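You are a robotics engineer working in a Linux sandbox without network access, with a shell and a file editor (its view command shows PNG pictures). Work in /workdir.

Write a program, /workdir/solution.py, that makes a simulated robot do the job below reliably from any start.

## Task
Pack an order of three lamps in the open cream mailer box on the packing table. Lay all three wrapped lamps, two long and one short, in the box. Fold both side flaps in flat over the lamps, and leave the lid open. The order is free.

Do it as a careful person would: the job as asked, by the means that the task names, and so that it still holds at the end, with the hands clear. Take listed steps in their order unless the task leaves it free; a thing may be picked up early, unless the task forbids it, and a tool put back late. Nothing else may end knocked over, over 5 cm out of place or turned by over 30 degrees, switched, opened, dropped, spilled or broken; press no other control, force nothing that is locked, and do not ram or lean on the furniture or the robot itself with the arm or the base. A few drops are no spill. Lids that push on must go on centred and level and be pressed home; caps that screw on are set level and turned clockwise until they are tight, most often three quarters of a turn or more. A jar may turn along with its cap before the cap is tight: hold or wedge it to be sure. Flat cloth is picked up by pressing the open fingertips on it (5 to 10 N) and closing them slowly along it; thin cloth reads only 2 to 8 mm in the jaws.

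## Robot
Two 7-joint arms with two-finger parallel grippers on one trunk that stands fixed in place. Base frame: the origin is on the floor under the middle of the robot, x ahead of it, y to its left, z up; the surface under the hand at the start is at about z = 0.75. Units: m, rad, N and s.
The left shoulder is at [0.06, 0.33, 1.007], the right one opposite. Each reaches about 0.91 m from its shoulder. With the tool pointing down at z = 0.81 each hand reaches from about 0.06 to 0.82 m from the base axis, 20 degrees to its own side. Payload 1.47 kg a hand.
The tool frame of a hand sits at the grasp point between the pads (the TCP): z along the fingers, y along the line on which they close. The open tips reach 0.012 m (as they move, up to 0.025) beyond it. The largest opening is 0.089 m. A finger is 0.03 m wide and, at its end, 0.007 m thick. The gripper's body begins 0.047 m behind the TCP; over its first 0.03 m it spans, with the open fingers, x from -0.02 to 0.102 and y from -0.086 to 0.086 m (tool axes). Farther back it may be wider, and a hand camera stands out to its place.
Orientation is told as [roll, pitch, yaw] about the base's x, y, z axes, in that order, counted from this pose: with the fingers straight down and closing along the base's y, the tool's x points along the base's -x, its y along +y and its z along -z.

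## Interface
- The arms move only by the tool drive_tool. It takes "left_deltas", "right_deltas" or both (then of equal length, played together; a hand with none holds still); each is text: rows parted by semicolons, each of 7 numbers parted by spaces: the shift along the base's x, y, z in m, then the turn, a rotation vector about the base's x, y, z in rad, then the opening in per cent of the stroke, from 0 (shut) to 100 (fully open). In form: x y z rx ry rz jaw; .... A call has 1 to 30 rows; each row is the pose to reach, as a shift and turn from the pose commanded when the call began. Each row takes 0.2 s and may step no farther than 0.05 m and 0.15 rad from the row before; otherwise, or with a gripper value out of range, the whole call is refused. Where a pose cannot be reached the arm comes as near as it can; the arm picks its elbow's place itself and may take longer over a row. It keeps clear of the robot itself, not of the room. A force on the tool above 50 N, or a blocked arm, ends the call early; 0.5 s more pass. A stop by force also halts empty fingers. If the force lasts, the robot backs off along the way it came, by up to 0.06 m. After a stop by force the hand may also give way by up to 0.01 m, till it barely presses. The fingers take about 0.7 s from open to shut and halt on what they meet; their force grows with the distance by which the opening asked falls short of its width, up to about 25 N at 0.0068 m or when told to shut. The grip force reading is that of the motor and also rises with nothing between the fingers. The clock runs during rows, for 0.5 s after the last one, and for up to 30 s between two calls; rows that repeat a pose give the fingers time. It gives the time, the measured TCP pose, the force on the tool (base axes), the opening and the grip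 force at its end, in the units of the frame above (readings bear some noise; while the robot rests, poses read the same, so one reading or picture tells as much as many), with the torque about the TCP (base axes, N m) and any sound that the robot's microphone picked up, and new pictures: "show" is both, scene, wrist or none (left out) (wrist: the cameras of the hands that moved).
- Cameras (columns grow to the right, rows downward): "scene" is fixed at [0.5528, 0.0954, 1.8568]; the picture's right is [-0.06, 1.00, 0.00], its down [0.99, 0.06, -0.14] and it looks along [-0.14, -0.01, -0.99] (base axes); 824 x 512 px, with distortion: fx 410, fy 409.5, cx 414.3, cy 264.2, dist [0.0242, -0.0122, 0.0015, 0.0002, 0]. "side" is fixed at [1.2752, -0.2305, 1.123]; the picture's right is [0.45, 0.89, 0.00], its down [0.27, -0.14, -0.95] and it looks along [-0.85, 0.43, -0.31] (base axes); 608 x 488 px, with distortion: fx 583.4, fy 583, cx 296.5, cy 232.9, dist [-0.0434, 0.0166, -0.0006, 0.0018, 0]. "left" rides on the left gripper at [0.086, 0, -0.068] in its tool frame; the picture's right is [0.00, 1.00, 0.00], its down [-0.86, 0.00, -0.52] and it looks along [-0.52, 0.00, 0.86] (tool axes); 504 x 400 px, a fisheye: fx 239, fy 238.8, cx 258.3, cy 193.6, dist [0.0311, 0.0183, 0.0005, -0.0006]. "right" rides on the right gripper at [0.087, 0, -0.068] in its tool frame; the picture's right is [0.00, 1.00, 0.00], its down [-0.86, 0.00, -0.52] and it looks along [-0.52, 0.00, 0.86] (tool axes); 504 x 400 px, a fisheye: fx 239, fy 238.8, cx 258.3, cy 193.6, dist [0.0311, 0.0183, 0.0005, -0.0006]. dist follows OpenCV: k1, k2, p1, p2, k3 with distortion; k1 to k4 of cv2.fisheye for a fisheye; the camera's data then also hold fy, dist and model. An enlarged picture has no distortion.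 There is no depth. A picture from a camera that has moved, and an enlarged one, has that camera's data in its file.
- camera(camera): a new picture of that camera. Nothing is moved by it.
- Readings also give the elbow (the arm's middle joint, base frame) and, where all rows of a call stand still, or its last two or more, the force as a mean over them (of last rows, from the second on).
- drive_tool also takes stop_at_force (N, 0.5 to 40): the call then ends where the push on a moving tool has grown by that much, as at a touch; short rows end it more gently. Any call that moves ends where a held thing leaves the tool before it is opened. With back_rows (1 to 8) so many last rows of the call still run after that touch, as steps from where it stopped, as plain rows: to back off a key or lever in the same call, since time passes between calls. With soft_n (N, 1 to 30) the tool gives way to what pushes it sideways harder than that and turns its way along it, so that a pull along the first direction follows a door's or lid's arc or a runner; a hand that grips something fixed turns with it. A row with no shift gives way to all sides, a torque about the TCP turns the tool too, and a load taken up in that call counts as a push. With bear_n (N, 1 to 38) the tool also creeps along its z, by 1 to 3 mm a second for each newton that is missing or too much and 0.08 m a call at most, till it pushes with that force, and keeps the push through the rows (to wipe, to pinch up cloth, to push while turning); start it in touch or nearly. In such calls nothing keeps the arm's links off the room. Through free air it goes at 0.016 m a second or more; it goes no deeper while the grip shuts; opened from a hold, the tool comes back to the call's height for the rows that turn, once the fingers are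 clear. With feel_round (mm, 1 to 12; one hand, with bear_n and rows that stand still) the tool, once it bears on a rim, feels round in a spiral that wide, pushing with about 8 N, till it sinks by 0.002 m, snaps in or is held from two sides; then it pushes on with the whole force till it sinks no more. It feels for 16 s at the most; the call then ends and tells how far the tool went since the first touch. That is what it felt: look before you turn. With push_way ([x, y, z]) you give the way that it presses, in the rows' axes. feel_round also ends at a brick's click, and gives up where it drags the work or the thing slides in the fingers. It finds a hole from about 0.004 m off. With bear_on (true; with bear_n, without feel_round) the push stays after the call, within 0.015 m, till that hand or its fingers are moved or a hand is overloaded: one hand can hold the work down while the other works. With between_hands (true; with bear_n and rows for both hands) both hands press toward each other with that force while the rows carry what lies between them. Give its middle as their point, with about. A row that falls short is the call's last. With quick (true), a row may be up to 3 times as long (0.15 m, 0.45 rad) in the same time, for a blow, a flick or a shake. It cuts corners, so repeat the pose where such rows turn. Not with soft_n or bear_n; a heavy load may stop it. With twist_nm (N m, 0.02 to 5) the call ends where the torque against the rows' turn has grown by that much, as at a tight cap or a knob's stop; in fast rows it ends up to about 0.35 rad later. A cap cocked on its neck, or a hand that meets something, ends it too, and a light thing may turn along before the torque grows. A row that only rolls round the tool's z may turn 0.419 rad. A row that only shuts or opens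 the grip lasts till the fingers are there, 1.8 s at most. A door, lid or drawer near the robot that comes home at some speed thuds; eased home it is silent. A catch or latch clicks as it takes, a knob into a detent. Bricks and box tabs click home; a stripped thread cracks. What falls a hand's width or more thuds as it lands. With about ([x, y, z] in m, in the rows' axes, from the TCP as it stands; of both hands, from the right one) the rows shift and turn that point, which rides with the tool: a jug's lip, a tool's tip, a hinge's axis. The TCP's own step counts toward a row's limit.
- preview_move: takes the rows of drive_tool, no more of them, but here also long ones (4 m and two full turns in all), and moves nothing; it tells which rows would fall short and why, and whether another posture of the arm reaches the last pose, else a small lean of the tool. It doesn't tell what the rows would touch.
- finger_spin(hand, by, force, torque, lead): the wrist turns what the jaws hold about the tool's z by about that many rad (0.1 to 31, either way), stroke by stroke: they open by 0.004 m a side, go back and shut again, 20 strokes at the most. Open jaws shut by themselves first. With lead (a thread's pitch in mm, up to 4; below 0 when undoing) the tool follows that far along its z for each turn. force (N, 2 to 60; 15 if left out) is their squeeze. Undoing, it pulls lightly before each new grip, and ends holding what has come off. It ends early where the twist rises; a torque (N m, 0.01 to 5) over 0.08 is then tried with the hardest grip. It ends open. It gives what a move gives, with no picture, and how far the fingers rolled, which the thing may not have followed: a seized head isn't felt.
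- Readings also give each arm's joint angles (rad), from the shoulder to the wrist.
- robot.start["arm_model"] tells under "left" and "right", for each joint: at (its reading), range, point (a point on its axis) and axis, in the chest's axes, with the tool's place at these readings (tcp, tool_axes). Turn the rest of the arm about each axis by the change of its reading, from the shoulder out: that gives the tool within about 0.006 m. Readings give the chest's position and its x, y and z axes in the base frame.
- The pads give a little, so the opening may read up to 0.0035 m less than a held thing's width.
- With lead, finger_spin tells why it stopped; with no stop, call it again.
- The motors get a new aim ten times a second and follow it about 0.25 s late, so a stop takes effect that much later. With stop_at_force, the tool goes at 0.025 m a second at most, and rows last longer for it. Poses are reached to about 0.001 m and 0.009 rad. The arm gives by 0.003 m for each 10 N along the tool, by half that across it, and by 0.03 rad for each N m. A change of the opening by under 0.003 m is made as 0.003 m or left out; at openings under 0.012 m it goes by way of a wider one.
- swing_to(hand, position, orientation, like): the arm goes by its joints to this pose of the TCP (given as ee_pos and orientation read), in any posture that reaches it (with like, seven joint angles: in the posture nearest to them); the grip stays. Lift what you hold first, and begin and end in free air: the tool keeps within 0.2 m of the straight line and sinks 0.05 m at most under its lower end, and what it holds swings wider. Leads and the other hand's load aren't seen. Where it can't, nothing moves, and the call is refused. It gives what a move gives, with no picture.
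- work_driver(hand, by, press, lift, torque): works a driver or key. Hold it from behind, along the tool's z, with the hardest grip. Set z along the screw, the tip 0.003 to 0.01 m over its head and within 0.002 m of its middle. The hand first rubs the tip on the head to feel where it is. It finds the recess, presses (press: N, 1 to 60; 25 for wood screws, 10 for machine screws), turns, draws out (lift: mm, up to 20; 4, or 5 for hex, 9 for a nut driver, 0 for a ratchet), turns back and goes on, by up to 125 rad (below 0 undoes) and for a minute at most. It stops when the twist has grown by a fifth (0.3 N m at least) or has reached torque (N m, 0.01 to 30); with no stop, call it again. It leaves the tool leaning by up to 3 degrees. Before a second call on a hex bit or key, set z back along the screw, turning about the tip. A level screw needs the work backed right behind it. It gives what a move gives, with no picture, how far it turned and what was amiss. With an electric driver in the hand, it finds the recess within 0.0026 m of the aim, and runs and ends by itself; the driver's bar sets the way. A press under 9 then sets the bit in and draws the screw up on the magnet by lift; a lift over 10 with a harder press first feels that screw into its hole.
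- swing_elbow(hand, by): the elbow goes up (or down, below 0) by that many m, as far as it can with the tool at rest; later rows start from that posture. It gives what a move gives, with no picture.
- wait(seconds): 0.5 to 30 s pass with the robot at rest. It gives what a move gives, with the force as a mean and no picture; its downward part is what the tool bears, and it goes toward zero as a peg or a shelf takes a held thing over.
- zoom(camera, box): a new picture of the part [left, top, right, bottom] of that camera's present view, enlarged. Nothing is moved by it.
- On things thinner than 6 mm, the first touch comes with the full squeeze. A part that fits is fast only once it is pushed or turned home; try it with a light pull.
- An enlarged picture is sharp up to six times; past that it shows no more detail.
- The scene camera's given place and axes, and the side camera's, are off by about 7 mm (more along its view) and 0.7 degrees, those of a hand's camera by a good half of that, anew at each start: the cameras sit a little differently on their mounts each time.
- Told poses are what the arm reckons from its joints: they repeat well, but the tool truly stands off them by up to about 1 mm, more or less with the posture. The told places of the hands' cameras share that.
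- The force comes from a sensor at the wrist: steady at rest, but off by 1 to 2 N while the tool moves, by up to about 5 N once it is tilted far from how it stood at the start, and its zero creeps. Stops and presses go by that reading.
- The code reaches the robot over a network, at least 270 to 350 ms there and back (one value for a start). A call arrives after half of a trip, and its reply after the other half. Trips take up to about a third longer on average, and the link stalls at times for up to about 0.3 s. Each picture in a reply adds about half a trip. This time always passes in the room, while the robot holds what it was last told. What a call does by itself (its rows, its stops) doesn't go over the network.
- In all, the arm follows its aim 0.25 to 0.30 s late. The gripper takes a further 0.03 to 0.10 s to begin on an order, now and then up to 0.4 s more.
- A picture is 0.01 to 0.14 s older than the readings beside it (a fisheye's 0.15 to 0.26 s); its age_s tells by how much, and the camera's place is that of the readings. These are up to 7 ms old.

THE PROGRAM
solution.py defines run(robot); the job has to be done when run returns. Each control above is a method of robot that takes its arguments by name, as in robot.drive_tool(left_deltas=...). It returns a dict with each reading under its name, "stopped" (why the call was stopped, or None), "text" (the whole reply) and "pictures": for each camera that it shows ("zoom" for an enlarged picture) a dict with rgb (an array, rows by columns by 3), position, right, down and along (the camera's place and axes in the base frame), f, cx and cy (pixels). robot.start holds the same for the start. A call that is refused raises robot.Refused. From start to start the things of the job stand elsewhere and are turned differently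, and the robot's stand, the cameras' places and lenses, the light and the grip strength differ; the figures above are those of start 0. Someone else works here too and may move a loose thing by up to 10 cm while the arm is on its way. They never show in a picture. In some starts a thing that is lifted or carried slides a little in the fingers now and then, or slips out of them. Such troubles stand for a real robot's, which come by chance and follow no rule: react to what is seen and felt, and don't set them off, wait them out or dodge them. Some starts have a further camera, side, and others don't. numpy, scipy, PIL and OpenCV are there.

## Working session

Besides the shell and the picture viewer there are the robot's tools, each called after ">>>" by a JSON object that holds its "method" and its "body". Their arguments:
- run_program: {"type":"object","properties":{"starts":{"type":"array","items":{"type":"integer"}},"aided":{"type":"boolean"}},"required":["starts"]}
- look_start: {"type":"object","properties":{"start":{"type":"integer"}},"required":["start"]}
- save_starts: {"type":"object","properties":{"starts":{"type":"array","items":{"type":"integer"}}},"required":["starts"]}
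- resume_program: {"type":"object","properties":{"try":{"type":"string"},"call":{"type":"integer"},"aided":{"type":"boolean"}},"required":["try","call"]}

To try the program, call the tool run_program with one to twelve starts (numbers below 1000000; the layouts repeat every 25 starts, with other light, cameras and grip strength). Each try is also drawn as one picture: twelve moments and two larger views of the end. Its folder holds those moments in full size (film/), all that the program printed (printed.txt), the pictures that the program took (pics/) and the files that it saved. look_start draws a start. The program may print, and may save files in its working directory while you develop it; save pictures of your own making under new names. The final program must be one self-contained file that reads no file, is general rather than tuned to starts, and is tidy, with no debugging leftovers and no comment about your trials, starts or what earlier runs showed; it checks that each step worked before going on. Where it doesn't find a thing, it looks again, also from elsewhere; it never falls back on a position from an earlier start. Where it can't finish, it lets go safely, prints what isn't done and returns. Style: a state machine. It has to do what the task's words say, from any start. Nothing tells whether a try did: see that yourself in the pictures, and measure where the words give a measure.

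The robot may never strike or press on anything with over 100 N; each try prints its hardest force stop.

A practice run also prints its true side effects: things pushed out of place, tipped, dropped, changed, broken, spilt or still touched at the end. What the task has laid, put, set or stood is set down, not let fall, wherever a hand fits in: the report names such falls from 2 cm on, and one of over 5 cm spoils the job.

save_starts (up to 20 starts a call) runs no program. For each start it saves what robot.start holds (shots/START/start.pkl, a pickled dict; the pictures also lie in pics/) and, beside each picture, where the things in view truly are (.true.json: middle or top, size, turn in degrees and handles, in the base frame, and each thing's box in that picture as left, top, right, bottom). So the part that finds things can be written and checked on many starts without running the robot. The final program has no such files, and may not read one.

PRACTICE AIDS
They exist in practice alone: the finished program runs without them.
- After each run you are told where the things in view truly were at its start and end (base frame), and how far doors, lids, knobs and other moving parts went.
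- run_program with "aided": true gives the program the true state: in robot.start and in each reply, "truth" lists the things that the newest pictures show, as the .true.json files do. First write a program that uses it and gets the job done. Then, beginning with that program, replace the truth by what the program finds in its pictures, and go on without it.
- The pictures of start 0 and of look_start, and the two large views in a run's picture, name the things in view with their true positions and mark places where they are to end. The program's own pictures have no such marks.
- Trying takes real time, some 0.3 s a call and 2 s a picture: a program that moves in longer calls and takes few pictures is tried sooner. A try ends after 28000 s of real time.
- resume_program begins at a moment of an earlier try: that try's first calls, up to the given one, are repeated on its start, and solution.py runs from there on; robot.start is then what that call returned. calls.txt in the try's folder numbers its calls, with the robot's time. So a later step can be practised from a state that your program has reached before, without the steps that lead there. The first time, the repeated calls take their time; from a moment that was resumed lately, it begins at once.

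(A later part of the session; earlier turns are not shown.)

```bash
cd /workdir; cat dev/src/p1_base.py dev/src/p2_arm.py dev/src/p3_things.py; cat dev/build.sh
```

```text
"""Pack three wrapped lamps in the mailer box and fold its side flaps in.

The hand cameras find the box, the lamps and the bin.  A small planner tests
hand poses against the arms' reach and against a block model of the scene, and
a state machine (class Packer) carries the steps out and checks each of them.
Units are m, rad and N.
"""
import copy
import itertools
from collections import Counter
from contextlib import suppress
from dataclasses import dataclass, replace
from enum import Enum, auto
from functools import cached_property, partial

import cv2
import numpy as np
from scipy.spatial.transform import Rotation

TABLE = 0.75
TRAVEL = TABLE + 0.25           # TCP height from which a swing keeps a held lamp over flaps and bin
TOLD_ZERO = np.diag([-1.0, 1.0, -1.0])      # the tool's axes where its orientation reads zero
UP = np.array([0.0, 0.0, 1.0])
STROKE = 0.0889
DEG = np.pi / 180


# --------------------------------------------------------------------------- geometry

def wrap(angle, period=2 * np.pi):
    return (angle + period / 2) % period - period / 2


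def norm(vectors):
    return np.linalg.norm(vectors, axis=-1)


def unit(vectors):
    return vectors / np.maximum(norm(vectors), 1e-12)[..., None]


def dot(a, b):
    return np.sum(a * b, axis=-1)


def heading(angle):
    return np.stack([np.cos(angle), np.sin(angle), np.zeros_like(angle)], axis=-1)


def rotation(rotvec):
    return Rotation.from_rotvec(rotvec).as_matrix()


def turn_between(start, end):
    return Rotation.from_matrix(end @ start.T).as_rotvec()


def about(axis, angle):
    """Rotation (or a stack of them) about the x, y or z axis, given as 0, 1 or 2."""
    return rotation(np.multiply.outer(angle, np.eye(3)[axis]))


def tool_axes(yaw, pitch=0.0, roll=0.0):
    """Fingers down and the camera toward `yaw`; pitch raises the camera, roll tips the jaws."""
    return about(2, yaw) @ about(0, roll) @ about(1, -pitch) @ np.diag([1.0, -1.0, -1.0])


def at_height(points, z):
    raised = np.array(points, dtype=float)
    raised[..., 2] = z
    return raised


def combinations(*choices):
    """All combinations of the choices, as one flat array for each of them."""
    return [grid.ravel() for grid in np.meshgrid(*choices, indexing="ij")]


@dataclass(frozen=True)
class Block:
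    """An oriented cuboid; its axes are the columns of `axes`."""
    centre: np.ndarray
    axes: np.ndarray
    half: np.ndarray

    @staticmethod
    def spanning(x, y, z):
        spans = np.array([x, y, z], dtype=float)
        return Block(spans.mean(axis=1), np.eye(3), np.ptp(spans, axis=1) / 2)

    def placed(self, origin, axes):
        return Block(origin + axes @ self.centre, axes @ self.axes, self.half)

    def grown(self, by):
        return replace(self, half=self.half + by)

    def corners(self):
        signs = np.array(list(itertools.product((-1, 1), repeat=3)))
        return self.centre + (signs * self.half) @ self.axes.T


def clearance(parts, origins, frames, obstacles, enough=0.04):
    """Least gap (up to `enough`) between the obstacles and a body in each of its poses."""
    origins, frames = np.reshape(origins, (-1, 3)), np.reshape(frames, (-1, 3, 3))
    frames = np.broadcast_to(frames, (len(origins), 3, 3))
    least = np.full(len(origins), enough)
    halves = np.array([part.half for part in parts])
    own_axes = np.array([part.axes for part in parts])
    centres = origins[:, None] + np.einsum("nij,kj->nki", frames, [part.centre for part in parts])
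    for other in obstacles:
        offsets = (centres - other.centre) @ other.axes
        rough = norm(np.maximum(np.abs(offsets) - other.half, 0)) - norm(halves)
        pose, part = np.nonzero(rough < least[:, None])
        if len(pose):
            axes = other.axes.T @ frames[pose] @ own_axes[part]
            np.minimum.at(least, pose, separation(offsets[pose, part], axes, halves[part], other.half))
    return least


def separation(offsets, axes, halves, other_half):
    """Separating-axis gap between oriented blocks and an upright one at the origin."""
    own = axes.transpose(0, 2, 1)
    crossed = np.cross(own[:, :, None], np.eye(3)).reshape(-1, 9, 3)
    crossed[norm(crossed) < 1e-6] = UP
    lines = np.concatenate([np.broadcast_to(np.eye(3), own.shape), own, unit(crossed)], axis=1)
    extent = dot(np.abs(lines @ axes), halves[:, None]) + np.abs(lines) @ other_half
    return (np.abs(dot(lines, offsets[:, None])) - extent).max(axis=1)


# --------------------------------------------------------------------------- the robot

class Setback(Exception):
    """A step did not go as planned; the state machine backs off and looks again."""


class Rethink(Setback):
    """A closer look has ruled the plan out before anything was touched."""


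def tip_reach(opening):
    """How far the fingertips stand beyond the TCP; they ride on a swinging link."""
    return np.sqrt(0.055 ** 2 - (opening / 2 - 0.009) ** 2) - 0.030


def finger_blocks(opening):
    inner, tip = opening / 2, tip_reach(opening)
    elbow = np.interp(opening, [0, 0.044, 0.071, STROKE], [0.052, 0.072, 0.082, 0.086])
    shapes = [(0.016, inner, inner + 0.007, tip - 0.043, tip),
              (0.009, inner, inner + 0.0135, tip - 0.043, tip - 0.009),
              (0.014, inner + 0.003, inner + 0.022, tip - 0.052, tip - 0.043),
              (0.014, inner + 0.003, inner + 0.034, tip - 0.062, tip - 0.051),
              (0.007, inner + 0.020, elbow, -0.085, tip - 0.060)]
    return [Block.spanning((-x, x), (side * y0, side * y1), (z0, z1))
            for x, y0, y1, z0, z1 in shapes for side in (1, -1)]


HAND_BODY = [Block.spanning((-0.023, 0.023), (-0.053, 0.053), (-0.080, -0.047)),       # palm
             Block.spanning((-0.057, 0.038), (-0.053, 0.053), (-0.160, -0.080)),       # housing
             Block.spanning((0.075, 0.111), (-0.013, 0.013), (-0.103, -0.064)),        # camera
             Block.spanning((0.036, 0.085), (-0.006, 0.006), (-0.130, -0.088)),        # its stalk
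             Block.spanning((-0.045, 0.045), (-0.045, 0.045), (-0.280, -0.160))]       # flange
WRIST = Block(np.zeros(3), np.eye(3), np.full(3, 0.05))


def hand_blocks(opening):
    """The hand in its tool frame."""
    return finger_blocks(opening) + HAND_BODY


class Arm:
    """One arm: what it can reach, and its moves, each checked against the readings."""

    GATE, HOVER = 2, -1             # places in way_up

    def __init__(self, robot, name):
        self.robot, self.name = robot, name
        self.side = 1 if name == "left" else -1
        model = robot.start["arm_model"][name]
        joints = np.array(model["point"])
        self.shoulder = joints[1] + robot.start["chest position"]
        self.yaw_sense = model["axis"][0][2]
        self.upper, self.fore = norm(joints[3] - joints[1]), norm(joints[4] - joints[3])
        self.stretch = self.upper + self.fore - 0.012
        self.crook = np.arccos(abs(unit(joints[4] - joints[3]) @ model["axis"][4]))
        to_tcp = np.array(model["tool_axes"]) @ (model["tcp"] - joints[4])
        self.hand_length, self.hand_offset = to_tcp[2], norm(to_tcp[:2])
        self.reply = robot.start
        self.point, self.axes = self.measured()
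        self.jaw = self.width
        self.load = None                # the lamp in the jaws, in the tool frame
        self.failed = []                # strokes that went wrong, which plans then steer clear of

    @property
    def width(self):
        return self.reply[self.name + "_grip_width"]

    @property
    def squeeze(self):
        """The grip force.  The motor's reading counts only as far as something holds the jaws apart."""
        return min(self.reply[self.name + "_finger_force"], 5000 * (self.width - self.jaw))

    def measured(self):
        turned = Rotation.from_euler("xyz", self.reply[self.name + "_orientation"]).as_matrix()
        return np.array(self.reply[self.name + "_ee_pos"]), turned @ TOLD_ZERO

    def bearing(self, points):
        away = points - self.shoulder
        return np.arctan2(away[..., 1], away[..., 0])

    def posture(self, points, frames, leeway=0.0):
        """For the elbow-up posture: whether each pose is well in reach, and the wrist's place."""
        def off_axis(vectors):
            return vectors - dot(vectors, along)[..., None] * along

        along = frames[..., 2]
        flange = points - self.shoulder - self.hand_length * along
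        outward = ahead = unit(off_axis(flange * [1, 1, 0]))
        for _ in range(5):
            wrist = flange - self.hand_offset * outward
            span, radius, level = norm(wrist), norm(wrist[..., :2]), unit(wrist * [1, 1, 0])
            cosine = (span ** 2 + self.fore ** 2 - self.upper ** 2) / (2 * span * self.fore)
            slope = np.arctan2(wrist[..., 2], radius) - np.arccos(np.clip(cosine, -1, 1)) - self.crook
            forearm = level * np.cos(slope)[..., None] + UP * np.sin(slope)[..., None]
            bend = dot(forearm, ahead)
            outward = unit(outward + unit(off_axis(forearm) + np.maximum(0.2 - bend, 0)[..., None] * ahead))
        sideways = np.abs(np.cross(level, along)[..., 2])
        in_range = (span < self.stretch + 0.1 * leeway) & (radius > 0.15 - 0.1 * leeway)
        can_lean = bend + leeway > np.minimum(2 * sideways - 0.3, 0.1)      # a straight wrist cannot
        can_spin = dot(frames[..., 0], outward) + leeway > np.cos(2.7)      # the last joint has stops
        return in_range & can_lean & can_spin, wrist + self.shoulder

    def reaches(self, points, frames):
        return self.posture(points, frames)[0]

    def drive(self, poses, **options):
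        """Play the poses as rows.  Returns False if a touch stopped the hand."""
        for first in range(0, len(poses), 30):
            batch = poses[first:first + 30]
            jaw = np.clip(100 * self.jaw / STROKE, 0, 100)
            rows = [[*(point - self.point), *turn_between(self.axes, axes), jaw] for point, axes in batch]
            text = "; ".join(" ".join(f"{value:.5f}" for value in row) for row in rows)
            self.reply = self.robot.drive_tool(**{self.name + "_deltas": text}, **options)
            if not self.arrived(*batch[-1]):
                if self.reply["stopped"] and "stop_at_force" in options:
                    return False
                raise Setback(self.reply["stopped"] or f"the {self.name} hand fell short")
        return True

    def arrived(self, point, axes):
        """Update the pose that the next rows count from, and tell whether the aim was met."""
        self.point, self.axes = self.measured()
        miss, twist = point - self.point, turn_between(self.axes, axes)
        if self.reply["stopped"] or norm(miss) > 0.006 or norm(twist) > 0.04:
            return False
        self.point, self.axes = self.point + 0.75 * miss, rotation(0.75 * twist) @ self.axes
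        return True

    def line(self, points, axes=None, step=0.04, **options):
        """Go straight through the points, turning to `axes` on the way to the first."""
        poses, last, last_axes = [], self.point, self.axes
        axes = self.axes if axes is None else axes
        for point in np.reshape(points, (-1, 3)):
            twist = turn_between(last_axes, axes)
            count = int(max(norm(point - last) / step, norm(twist) / 0.12)) + 1
            poses += [(last + share * (point - last), rotation(share * twist) @ last_axes)
                      for share in np.arange(1, count + 1) / count]
            last, last_axes = point, axes
        return self.drive(poses, **options)

    def feel(self, points, force=3.0, step=0.005):
        """Creep along a line.  Returns True if something was touched."""
        return not self.line(points, step=step, stop_at_force=force)

    def creep(self, points, force=3.0):
        """Creep along a line on which nothing should push back."""
        if self.feel(points, force):
            raise Setback(f"the {self.name} hand met something on its way")

    def touch_down(self, point):
        """Go down until the hand or its load rests on what should be at that height."""
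        self.creep(point + 0.014 * UP)
        if not self.feel(point - 0.015 * UP, step=0.0015):
            raise Setback(f"the {self.name} hand felt nothing under it")

    def way_up(self, points):
        """From each point to travel height: straight up at first, then in a little if the arm is stretched."""
        radius = norm((points - self.shoulder)[..., :2])
        inward = -np.clip(0.4 * (radius - 0.55), 0, 0.06)[..., None] * heading(self.bearing(points))
        gate = at_height(points, np.minimum(points[..., 2] + 0.09, TRAVEL - 0.02))
        hover = at_height(points + inward, TRAVEL)
        return np.stack([*np.linspace(points, gate, 4)[1:], *np.linspace(gate, hover, 4)[1:]], axis=-2)

    def rise(self):
        if self.point[2] < TRAVEL - 0.02:
            way = self.way_up(self.point)
            excess = norm(self.posture(way, self.axes)[1] - self.shoulder) - self.stretch
            self.line(way - 1.2 * np.maximum(excess, 0)[:, None] * heading(self.bearing(way)), step=0.025)

    def swing(self, point, axes):
        """Go by the joints to the elbow-up posture for that pose; rows alone let the elbow wander."""
        bearing = self.bearing(point)
        spin = wrap(bearing - np.arctan2(axes[1, 0] + axes[0, 1], axes[0, 0] - axes[1, 1]))
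        stretch = norm(self.posture(point, axes)[1] - self.shoulder) - 0.35
        like = [self.yaw_sense * bearing, 3.5 * stretch - 0.2, 0, 2 - 4 * stretch, 0, 1.2, self.yaw_sense * spin]
        orientation = Rotation.from_matrix(axes @ TOLD_ZERO).as_euler("xyz")
        self.reply = self.robot.swing_to(hand=self.name, position=point.tolist(), orientation=orientation.tolist(),
                                         like=[float(angle) for angle in like])
        if not self.arrived(point, axes):
            raise Setback(self.reply["stopped"] or f"the {self.name} hand fell short")

    def travel(self, point, axes):
        """Cross the table above everything on it, in two swings if it is far round."""
        self.rise()
        start, end = self.bearing(self.point), self.bearing(point)
        if abs(end - start) > 80 * DEG:
            halfway = (start + end) / 2
            self.swing(at_height(self.shoulder + 0.45 * heading(halfway), TRAVEL + 0.04), tool_axes(halfway))
        self.swing(point, axes)

    def park(self):
        """Go out of the other arm's way."""
        bearing = self.side * 35 * DEG
        point = at_height(self.shoulder + 0.38 * heading(bearing), TABLE + 0.38)
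        if norm(point - self.point) > 0.02:
            self.travel(point, tool_axes(bearing))

    def set_jaw(self, opening):
        self.jaw = opening
        with suppress(Setback):         # a lamp that rolls between the closing pads can end the call early
            self.drive([(self.point, self.axes)])
        if self.width < opening - 0.004:
            self.drive([(self.point, self.axes)] * 3)

    def grip(self, width, force=13.0):
        """Close step by step to a gentle squeeze: a full one can break a lamp."""
        stiffness = 2600.0
        self.set_jaw(width + 0.004)
        for _ in range(8):
            step = (force - self.squeeze) / stiffness if self.holding() else 0.004
            if step < 0.001 or self.jaw < 0.024:
                break
            wanted = self.jaw - step
            if step < 0.0032:       # the jaws make no smaller step
                self.set_jaw(self.jaw + 0.0032)
            self.set_jaw(wanted)
        return self.holding()

    def holding(self):
        return self.width > 0.025 and self.squeeze > 1.5


# --------------------------------------------------------------------------- the things

INNER_X, INNER_Y, WALL, RIM, FLOOR = 0.097, 0.088, 0.003, 0.060, 0.003
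HINGE_X, HINGE_Z, FLAP_LENGTH, FLAP_HALF = 0.100, 0.058, 0.075, 0.084
SLOT_FROM, SLOT_TO, SLOT_HALF = 0.042, 0.054, 0.043
LID_LENGTH, LID_HALF, TUCK_LENGTH, TUCK_HALF, TUCK_FOLD = 0.177, 0.100, 0.030, 0.095, 68 * DEG
SIDES = (1, -1)
NOTHING, CREAM, KRAFT = 0, 1, 2
LAMP_HEIGHT = 0.042


@dataclass(frozen=True)
class Kind:
    name: str
    length: float
    width: float


KINDS = (Kind("thick long lamp", 0.158, 0.050), Kind("thin long lamp", 0.171, 0.039),
         Kind("short lamp", 0.134, 0.042))


@dataclass(frozen=True, eq=False)
class Lamp:
    """A wrapped lamp; the first of its axes runs along it."""
    kind: Kind
    centre: np.ndarray
    axes: np.ndarray
    traced: tuple = None        # while held: its outline as the camera saw it when gripped, in its own frame

    @property
    def yaw(self):
        return np.arctan2(self.axes[1, 0], self.axes[0, 0])

    @property
    def half(self):
        return np.array([self.kind.length, self.kind.width, LAMP_HEIGHT]) / 2

    def placed(self, origin, axes):
        return replace(self, centre=origin + axes @ self.centre, axes=axes @ self.axes)

    def seen_from(self, origin, axes):
        return self.placed(-origin @ axes, axes.T)

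    def adjusted(self, by):
        """The lamp shifted along and turned about its own axes."""
        return replace(self, centre=self.centre + self.axes @ by[:3], axes=self.axes @ rotation(by[3:]))

    def blocks(self):
        """Two crossed blocks stand in for the rounded section."""
        return [Block(self.centre, self.axes, self.half - cut) for cut in ([0, 0, 0.007], [0, 0.007, 0])]

    def spine(self, count=2, share=1.0):
        """Points along the axis, from end to end."""
        return self.centre + np.outer(np.linspace(-share, share, count) * self.half[0], self.axes[:, 0])

    def silhouette(self, eye):
        """Points round the lamp's outline as seen from `eye`, and the outward directions there."""
        if self.traced:
            return self.centre + self.traced[0] @ self.axes.T, self.traced[1] @ self.axes.T
        circle = heading(np.arange(20) * 18 * DEG)[:, [2, 0, 1]]
        section = np.sign(circle) * np.abs(circle) ** np.where(circle[:, 2:] > 0, 1.0, 0.5) * self.half
        end = np.concatenate([section + [self.half[0] - 0.02, 0, 0],       # the wrap is pinched flat at its ends
                              section * [1, 0.75, 0.26] + [self.half[0] - 0.0015, 0, -0.005]])
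        skin = self.centre + np.concatenate([end, end * [-1, 1, 1]]) @ self.axes.T
        ahead = unit(self.centre - eye)
        across = unit(np.cross(ahead, self.axes[:, 0]))
        flat = (skin - eye) @ np.c_[across, np.cross(ahead, across)] / ((skin - eye) @ ahead)[:, None]
        order = cv2.convexHull(np.float32(flat), returnPoints=False).ravel()
        loop = skin[[*order, order[0]]]
        run = np.r_[0, np.cumsum(norm(np.diff(loop, axis=0)))]
        points = np.transpose([np.interp(np.arange(0, run[-1], 0.005), run, column) for column in loop.T])
        normals = unit(np.cross(np.roll(points, 1, axis=0) - np.roll(points, -1, axis=0), points - eye))
        return points, normals * np.sign(dot(normals, points - self.centre))[:, None]


def sheet(hinge, across, outward, half, length, start=0.0):
    """A card that runs `outward` from the middle of its hinge; across x outward is its cream side."""
    across, outward = np.array(across, dtype=float), np.array(outward, dtype=float)
    return Block(hinge + outward * (start + length) / 2, np.c_[across, outward, np.cross(across, outward)],
                 np.array([half, (length - start) / 2, 0.0]))


@dataclass(frozen=True)
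class Box:
    """The mailer box.  In its own frame the flaps are at +x and -x and the lid is at +y."""
    x: float
    y: float
    yaw: float
    flaps: tuple = (110 * DEG, 110 * DEG)       # in the order of SIDES; 0 is folded flat
    lid: float = 181 * DEG

    @property
    def origin(self):
        return np.array([self.x, self.y, TABLE])

    @property
    def axes(self):
        return about(2, self.yaw)

    def to_world(self, points):
        return np.asarray(points) @ self.axes.T + self.origin

    def to_own(self, points):
        return (points - self.origin) @ self.axes

    def adjusted(self, by):
        """The box with its pose changed, and its flaps and lid as well if `by` is that long."""
        x, y, yaw, *flaps, lid = np.pad(by, (0, 6 - len(by))) + [self.x, self.y, self.yaw, *self.flaps, self.lid]
        return Box(x, y, yaw, tuple(flaps), lid)

    def shift_from(self, other):
        return np.array([self.x - other.x, self.y - other.y, wrap(self.yaw - other.yaw)])

    def distance_to(self, other):
        """About how far the walls would have to move to get there."""
        shift = self.shift_from(other)
        return norm(shift[:2]) + HINGE_X * abs(shift[2])

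    def flap(self, side):
        return self.flaps[SIDES.index(side)]

    def with_flap(self, side, angle):
        return replace(self, flaps=tuple(angle if s == side else self.flap(s) for s in SIDES))

    def surrounds(self, point):
        return bool(np.all(np.abs(self.to_own(point)[..., :2]) < [INNER_X + WALL, INNER_Y + WALL]))

    def flap_sheet(self, side, half=FLAP_HALF, length=FLAP_LENGTH, start=0.0):
        outward = [-side * np.cos(self.flap(side)), 0, np.sin(self.flap(side))]
        card = sheet(np.array([side * HINGE_X, 0, HINGE_Z]), [0, -side, 0], outward, half, length, start)
        return replace(card, centre=card.centre + 0.001 * card.axes[:, 2]).placed(self.origin, self.axes)

    def tray_sheets(self):
        cards = [sheet(np.array([0, -INNER_Y, FLOOR]), [1, 0, 0], [0, 1, 0], INNER_X, 2 * INNER_Y)]
        for side in SIDES:
            cards.append(sheet(np.array([side * INNER_X, 0, 0]), [0, -side, 0], UP, INNER_Y, HINGE_Z))
            cards.append(sheet(np.array([0, side * INNER_Y, 0]), [side, 0, 0], UP, INNER_X, RIM))
        return [card.placed(self.origin, self.axes) for card in cards]

    def lid_sheets(self):
        hinge = np.array([0, INNER_Y + WALL, RIM + 0.002])
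        lid, tuck = (np.array([0, -np.cos(a), np.sin(a)]) for a in (self.lid, self.lid - TUCK_FOLD))
        cards = [sheet(hinge, [1, 0, 0], lid, LID_HALF, LID_LENGTH, -WALL),
                 sheet(hinge + LID_LENGTH * lid, [1, 0, 0], tuck, TUCK_HALF, TUCK_LENGTH)]
        return [card.placed(self.origin, self.axes) for card in cards]

    def sheets(self, flaps=SIDES):
        return self.tray_sheets() + self.lid_sheets() + [self.flap_sheet(side) for side in flaps]

    def slots(self):
        return [self.flap_sheet(side, SLOT_HALF, SLOT_TO, SLOT_FROM) for side in SIDES]

    def blocks(self, flaps=SIDES):
        """Walls, lid and the given flaps, with their thickness."""
        return [Block(card.centre - WALL / 2 * card.axes[:, 2], card.axes, card.half + [0, 0, WALL / 2])
                for card in self.sheets(flaps)[1:]]

    def trace(self, eye, rays):
        """What each ray meets first (NOTHING, CREAM or KRAFT), and how far away."""
        def meet(card):
            start, way = (eye - card.centre) @ card.axes, rays @ card.axes
            distance = -start[2] / np.where(np.abs(way[:, 2]) < 1e-9, 1e-9, way[:, 2])
            spot = start[:2] + distance[:, None] * way[:, :2]
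            return np.where((distance > 0) & np.all(np.abs(spot) < card.half[:2], axis=1), distance, np.inf)

        cards = self.sheets()
        distances = np.array([meet(card) for card in cards])
        distances[-2:][np.isfinite([meet(slot) for slot in self.slots()])] = np.inf
        faces = np.array([CREAM if (eye - card.centre) @ card.axes[:, 2] > 0 else KRAFT for card in cards])
        nearest = distances.min(axis=0)
        return np.where(np.isfinite(nearest), faces[distances.argmin(axis=0)], NOTHING), nearest

    def hides(self, eye, points):
        sight = np.reshape(points - eye, (-1, 3))
        return (self.trace(eye, unit(sight))[1] < norm(sight) - 0.006).reshape(points.shape[:-1])

    def bears(self, lamp):
        """Whether a part of the lamp lies in the box or on it."""
        return self.hides(lamp.centre - 10 * UP, lamp.spine(9)).any()

    def outline(self):
        """Points along the edges of all cards, and the edges' directions."""
        points, directions = [], []
        for card in self.sheets()[1:] + self.slots():
            for run, over in ((0, 1), (1, 0)):
                count = int(card.half[run] / 0.004)
                along = np.outer(np.linspace(-1, 1, count + 2)[1:-1] * card.half[run], card.axes[:, run])
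                for side in SIDES:
                    points.append(card.centre + along + side * card.half[over] * card.axes[:, over])
                    directions.append(np.tile(card.axes[:, run], (count, 1)))
        return np.concatenate(points), np.concatenate(directions)


#!/bin/bash
cd /workdir; cat dev/src/p*.py > dev/sol.py; cat dev/sol.py "$@" > solution.py
```

```bash
cd /workdir; bash dev/build.sh; python -c "import ast;ast.parse(open('solution.py').read())"; cmp solution.py dev/good_022.py && echo same; cat dev/dbg.py; cat dev/fault.py; cat dev/fh.py
```

```text
same


# ======== debug tail
import pickle as _pk, time as _time, traceback as _tb
np.set_printoptions(precision=1, suppress=True, linewidth=200)
class _Spy:
    def __init__(s, r): s.r=r; s.start=r.start; s.Refused=r.Refused; s.truth=[]; s.pic=None; s.clock=0; s.f=open('log.txt','w'); s.n=0
    def log(s,*a): print(*a,file=s.f,flush=True)
    def __getattr__(s,k):
        def call(**kw):
            o=getattr(s.r,k)(**kw); s.n+=1; s.clock=o.get('clock',s.clock)
            if k=='camera': s.truth=o.get('truth') or []; s.pic=o['pictures'][kw['camera']]
            else:
                h=kw.get('hand') or ('left' if 'left_deltas' in kw else 'right')
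                s.log('      .',s.n,k[0],'t%.1f'%s.clock,h[0],o[h+'_ee_pos'],'F',o[h+'_contact_force'],'w',o[h+'_grip_width'],o[h+'_finger_force'],'q',np.array(o[h+'_joint angles']))
                if o['stopped'] or o.get('heard'): s.log('    !',s.n,o['stopped'],o.get('heard',''),o[h+'_contact_force'])
            return o
        return call
def _terr(p,truth):
    out=[]; T={t['name']:t for t in truth if 'top' not in t}; sc=p.scene
    if not sc: return ''
    r,l=T.get('mailer box right flap'),T.get('mailer box left flap')
    if r and l:
        a,b=np.array(r['pivot']),np.array(l['pivot']); tb=Box(*((a+b)/2)[:2],np.arctan2(*(a-b)[1::-1]))
        out.append(f"box{sc.box.shift_from(tb)*[1e3,1e3,57]} true {r['now']},{l['now']}")
    L=dict(sc.lamps); h=p.holder()
    if h: L[h.load.kind]=h.load.placed(*h.measured())
    for t in truth:
        if 'lamp' in t['name']:
            k=min(KINDS,key=lambda k:abs(k.length-max(t['size'])))
            if k in L: out.append(f"{k.name[:5]}{np.r_[(L[k].centre-t['centre'])@L[k].axes*1e3,wrap(L[k].yaw-(t['yaw']+90)*DEG,np.pi)/DEG].round().astype(int)}"+(f"t{t.get('tilt')}" if t.get('tilt') else ''))
    return ' '.join(out)
def _own(p):
    sc=p.scene
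    if not sc: return ''
    b=sc.box; h=p.holder()
    return f"B({b.x:.3f},{b.y:.3f},{b.yaw/DEG:.1f}) f{np.array([*b.flaps,b.lid])/DEG} "+' '.join(f"{l.kind.name[:5]}{np.r_[b.to_own(l.centre)*1e3,wrap(l.yaw-b.yaw,np.pi)/DEG].round().astype(int)}" for l in sc.lamps.values() if b.surrounds(l.centre))+(f" held{np.r_[h.load.centre*1e3,np.arctan(h.load.axes[2,0]/h.load.axes[0,0])/DEG]}" if h else '')
class _P(Packer):
    shots=[]
    def snap(s,arm):
        rec=dict(n=s.robot.n+1,arm=arm.name,tool=arm.measured(),w=arm.width,mount=s.cameras[arm].mount,cream=s.cameras[arm].cream,load=arm.load and (KINDS.index(arm.load.kind),arm.load.centre,arm.load.axes,arm.load.traced),
                 box=s.scene and tuple(vars(s.scene.box)[k] for k in('x','y','yaw','flaps','lid')),lamps=s.scene and [(KINDS.index(k),l.centre,l.axes) for k,l in s.scene.lamps.items()],fix=s.scene and [(b.centre,b.axes,b.half) for b in [s.scene.table]+s.scene.fixtures],survey=s.surveys,state=s.now)
        try: s.view=super().snap(arm); return s.view
        finally: rec.update(pic={k:v for k,v in s.robot.pic.items()},truth=s.robot.truth); s.shots.append(rec)
    def look(s,arm,*a,**k):
        try: return super().look(arm,*a,**k)
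        finally: s.robot.log('   look',s.robot.n,arm.name[0],'z%.3f'%(arm.point[2]-TABLE),'m%.2f'%box_match([s.view],s.scene.box),_own(s),'|',_terr(s,s.robot.truth))
    def approach(s,*a,**k):
        st=super().approach(*a,**k); Q=st.axes
        s.robot.log(f"   stroke {st.arm.name} p{np.arcsin(Q[2,0])/DEG:.0f} r{np.arcsin(Q[2,1])/DEG:.0f} c{st.cost:.1f} o{st.opening:.3f}",st.way[-1]*1e3); return st
def _wrap(name):
    def f(s):
        s.now=name
        try: r=getattr(Packer,name)(s)
        except Exception as e: s.robot.log('SETBACK',name,s.robot.n,repr(e)); raise
        if name=='survey': s.robot.log('   surveyed',_own(s),'|',_terr(s,s.robot.truth),'fix',[b.centre[:2]*100 for b in s.scene.fixtures])
        if r is not State.CHOOSE: s.robot.log(r.name,s.robot.n,'t%.0f'%s.robot.clock,s.kind and s.kind.name,s.side,'slid',s.scene and s.scene.box.shift_from(s.home)*[1e3,1e3,57])
        return r
    return f
for _s in State:
    if hasattr(Packer,_s.name.lower()): setattr(_P,_s.name.lower(),_wrap(_s.name.lower()))
def run(robot):
    p=_P(_Spy(robot))
    try: p.run()
    finally: _pk.dump(p.shots,open('shots.pkl','wb'))

# ======== own fault injection (practice only)
import zlib as _z
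class _F(_P):
    def __init__(s,r):
        super().__init__(r); s.rng=np.random.default_rng(_z.crc32(r.start['pictures']['left']['rgb'].tobytes())+SEED)
        s.left=dict(FAULTS); s.nl=0
    def jolt(s,lo=0.03):
        a=s.rng.uniform(0,6.28); return np.r_[s.rng.uniform(lo,0.1)*np.array([np.cos(a),np.sin(a)]),s.rng.uniform(-.5,.5)]
    def want(s,k,p):
        if s.left.get(k,0)>0 and s.rng.random()<p: s.left[k]-=1; return True
    def look(s,arm):
        if s.now=='pick' and not arm.load and s.kind in s.scene.lamps and arm.point[2]>TABLE+.1 and s.want('lamp',.3):
            j=s.jolt(); l=s.scene.lamps[s.kind]; s.robot.log('FAULT lamp',s.robot.n,j*[1e3,1e3,57])
            s.scene=s.scene.with_lamp(Lamp(l.kind,l.centre+[j[0],j[1],0],about(2,j[2])@l.axes))
            if arm.point[2]>TABLE+.2 or norm(arm.point-s.scene.box.origin)>.42:
                with suppress(Setback): arm.line(arm.point+[j[0],j[1],0])
        if s.now in('lay','nudge','fold','slide') and not s.stroke and s.want('box',.15):
            j=s.jolt()*[1,1,.6]; s.robot.log('FAULT box',s.robot.n,j*[1e3,1e3,57])
            s.scene=s.scene.with_box(s.scene.box.adjusted(j)); s.home=s.home.adjusted(j)
        return super().look(arm)
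    def drop(s,arm):
        s.robot.log('FAULT drop',s.robot.n,s.scene.box.to_own(arm.point)*1e3); j=arm.jaw
        for o in (arm.width+.006,j): arm.jaw=o; arm.drive([(arm.point,arm.axes)])
    def go(s,arm,point,axes):
        if arm.load and s.now=='lay' and s.want('drop',.5):
            f=s.rng.uniform(*DROP_AT); super().go(arm,arm.point+min(f,1)*(point-arm.point),axes if f>.5 else arm.axes)
            if f>1: arm.line(arm.point-[0,0,.1])
            s.drop(arm)
            if f>1: return
        super().go(arm,point,axes)
def run(robot):
    p=_F(_Spy(robot))
    try: p.run()
    finally: _pk.dump(p.shots,open('shots.pkl','wb'))
def follow_held(view, lamp, box, others):
    view = copy.copy(view)
    for other in others:
        view.cover_lamp(other)
    best, best_match = lamp, lamp_match([view], lamp, box) + HY
    for along, pitch in itertools.product((0, 0.02, -0.02), (0, 0.5, -0.5)):
        if best_match < TH or along == pitch == 0:
            slid = fit_lamp([view], lamp.adjusted(np.array([along, 0, 0, 0, pitch, 0])), box, IN_JAWS, SE)
            match = lamp_match([view], slid, box) - PP * abs(pitch) - 3*abs(along)
            if match > best_match:
                best, best_match = slid, match
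    return best
HY,TH,PP,SE=.08,.9,.5,(0.024, 0.012, 0.006, 0.006)
```

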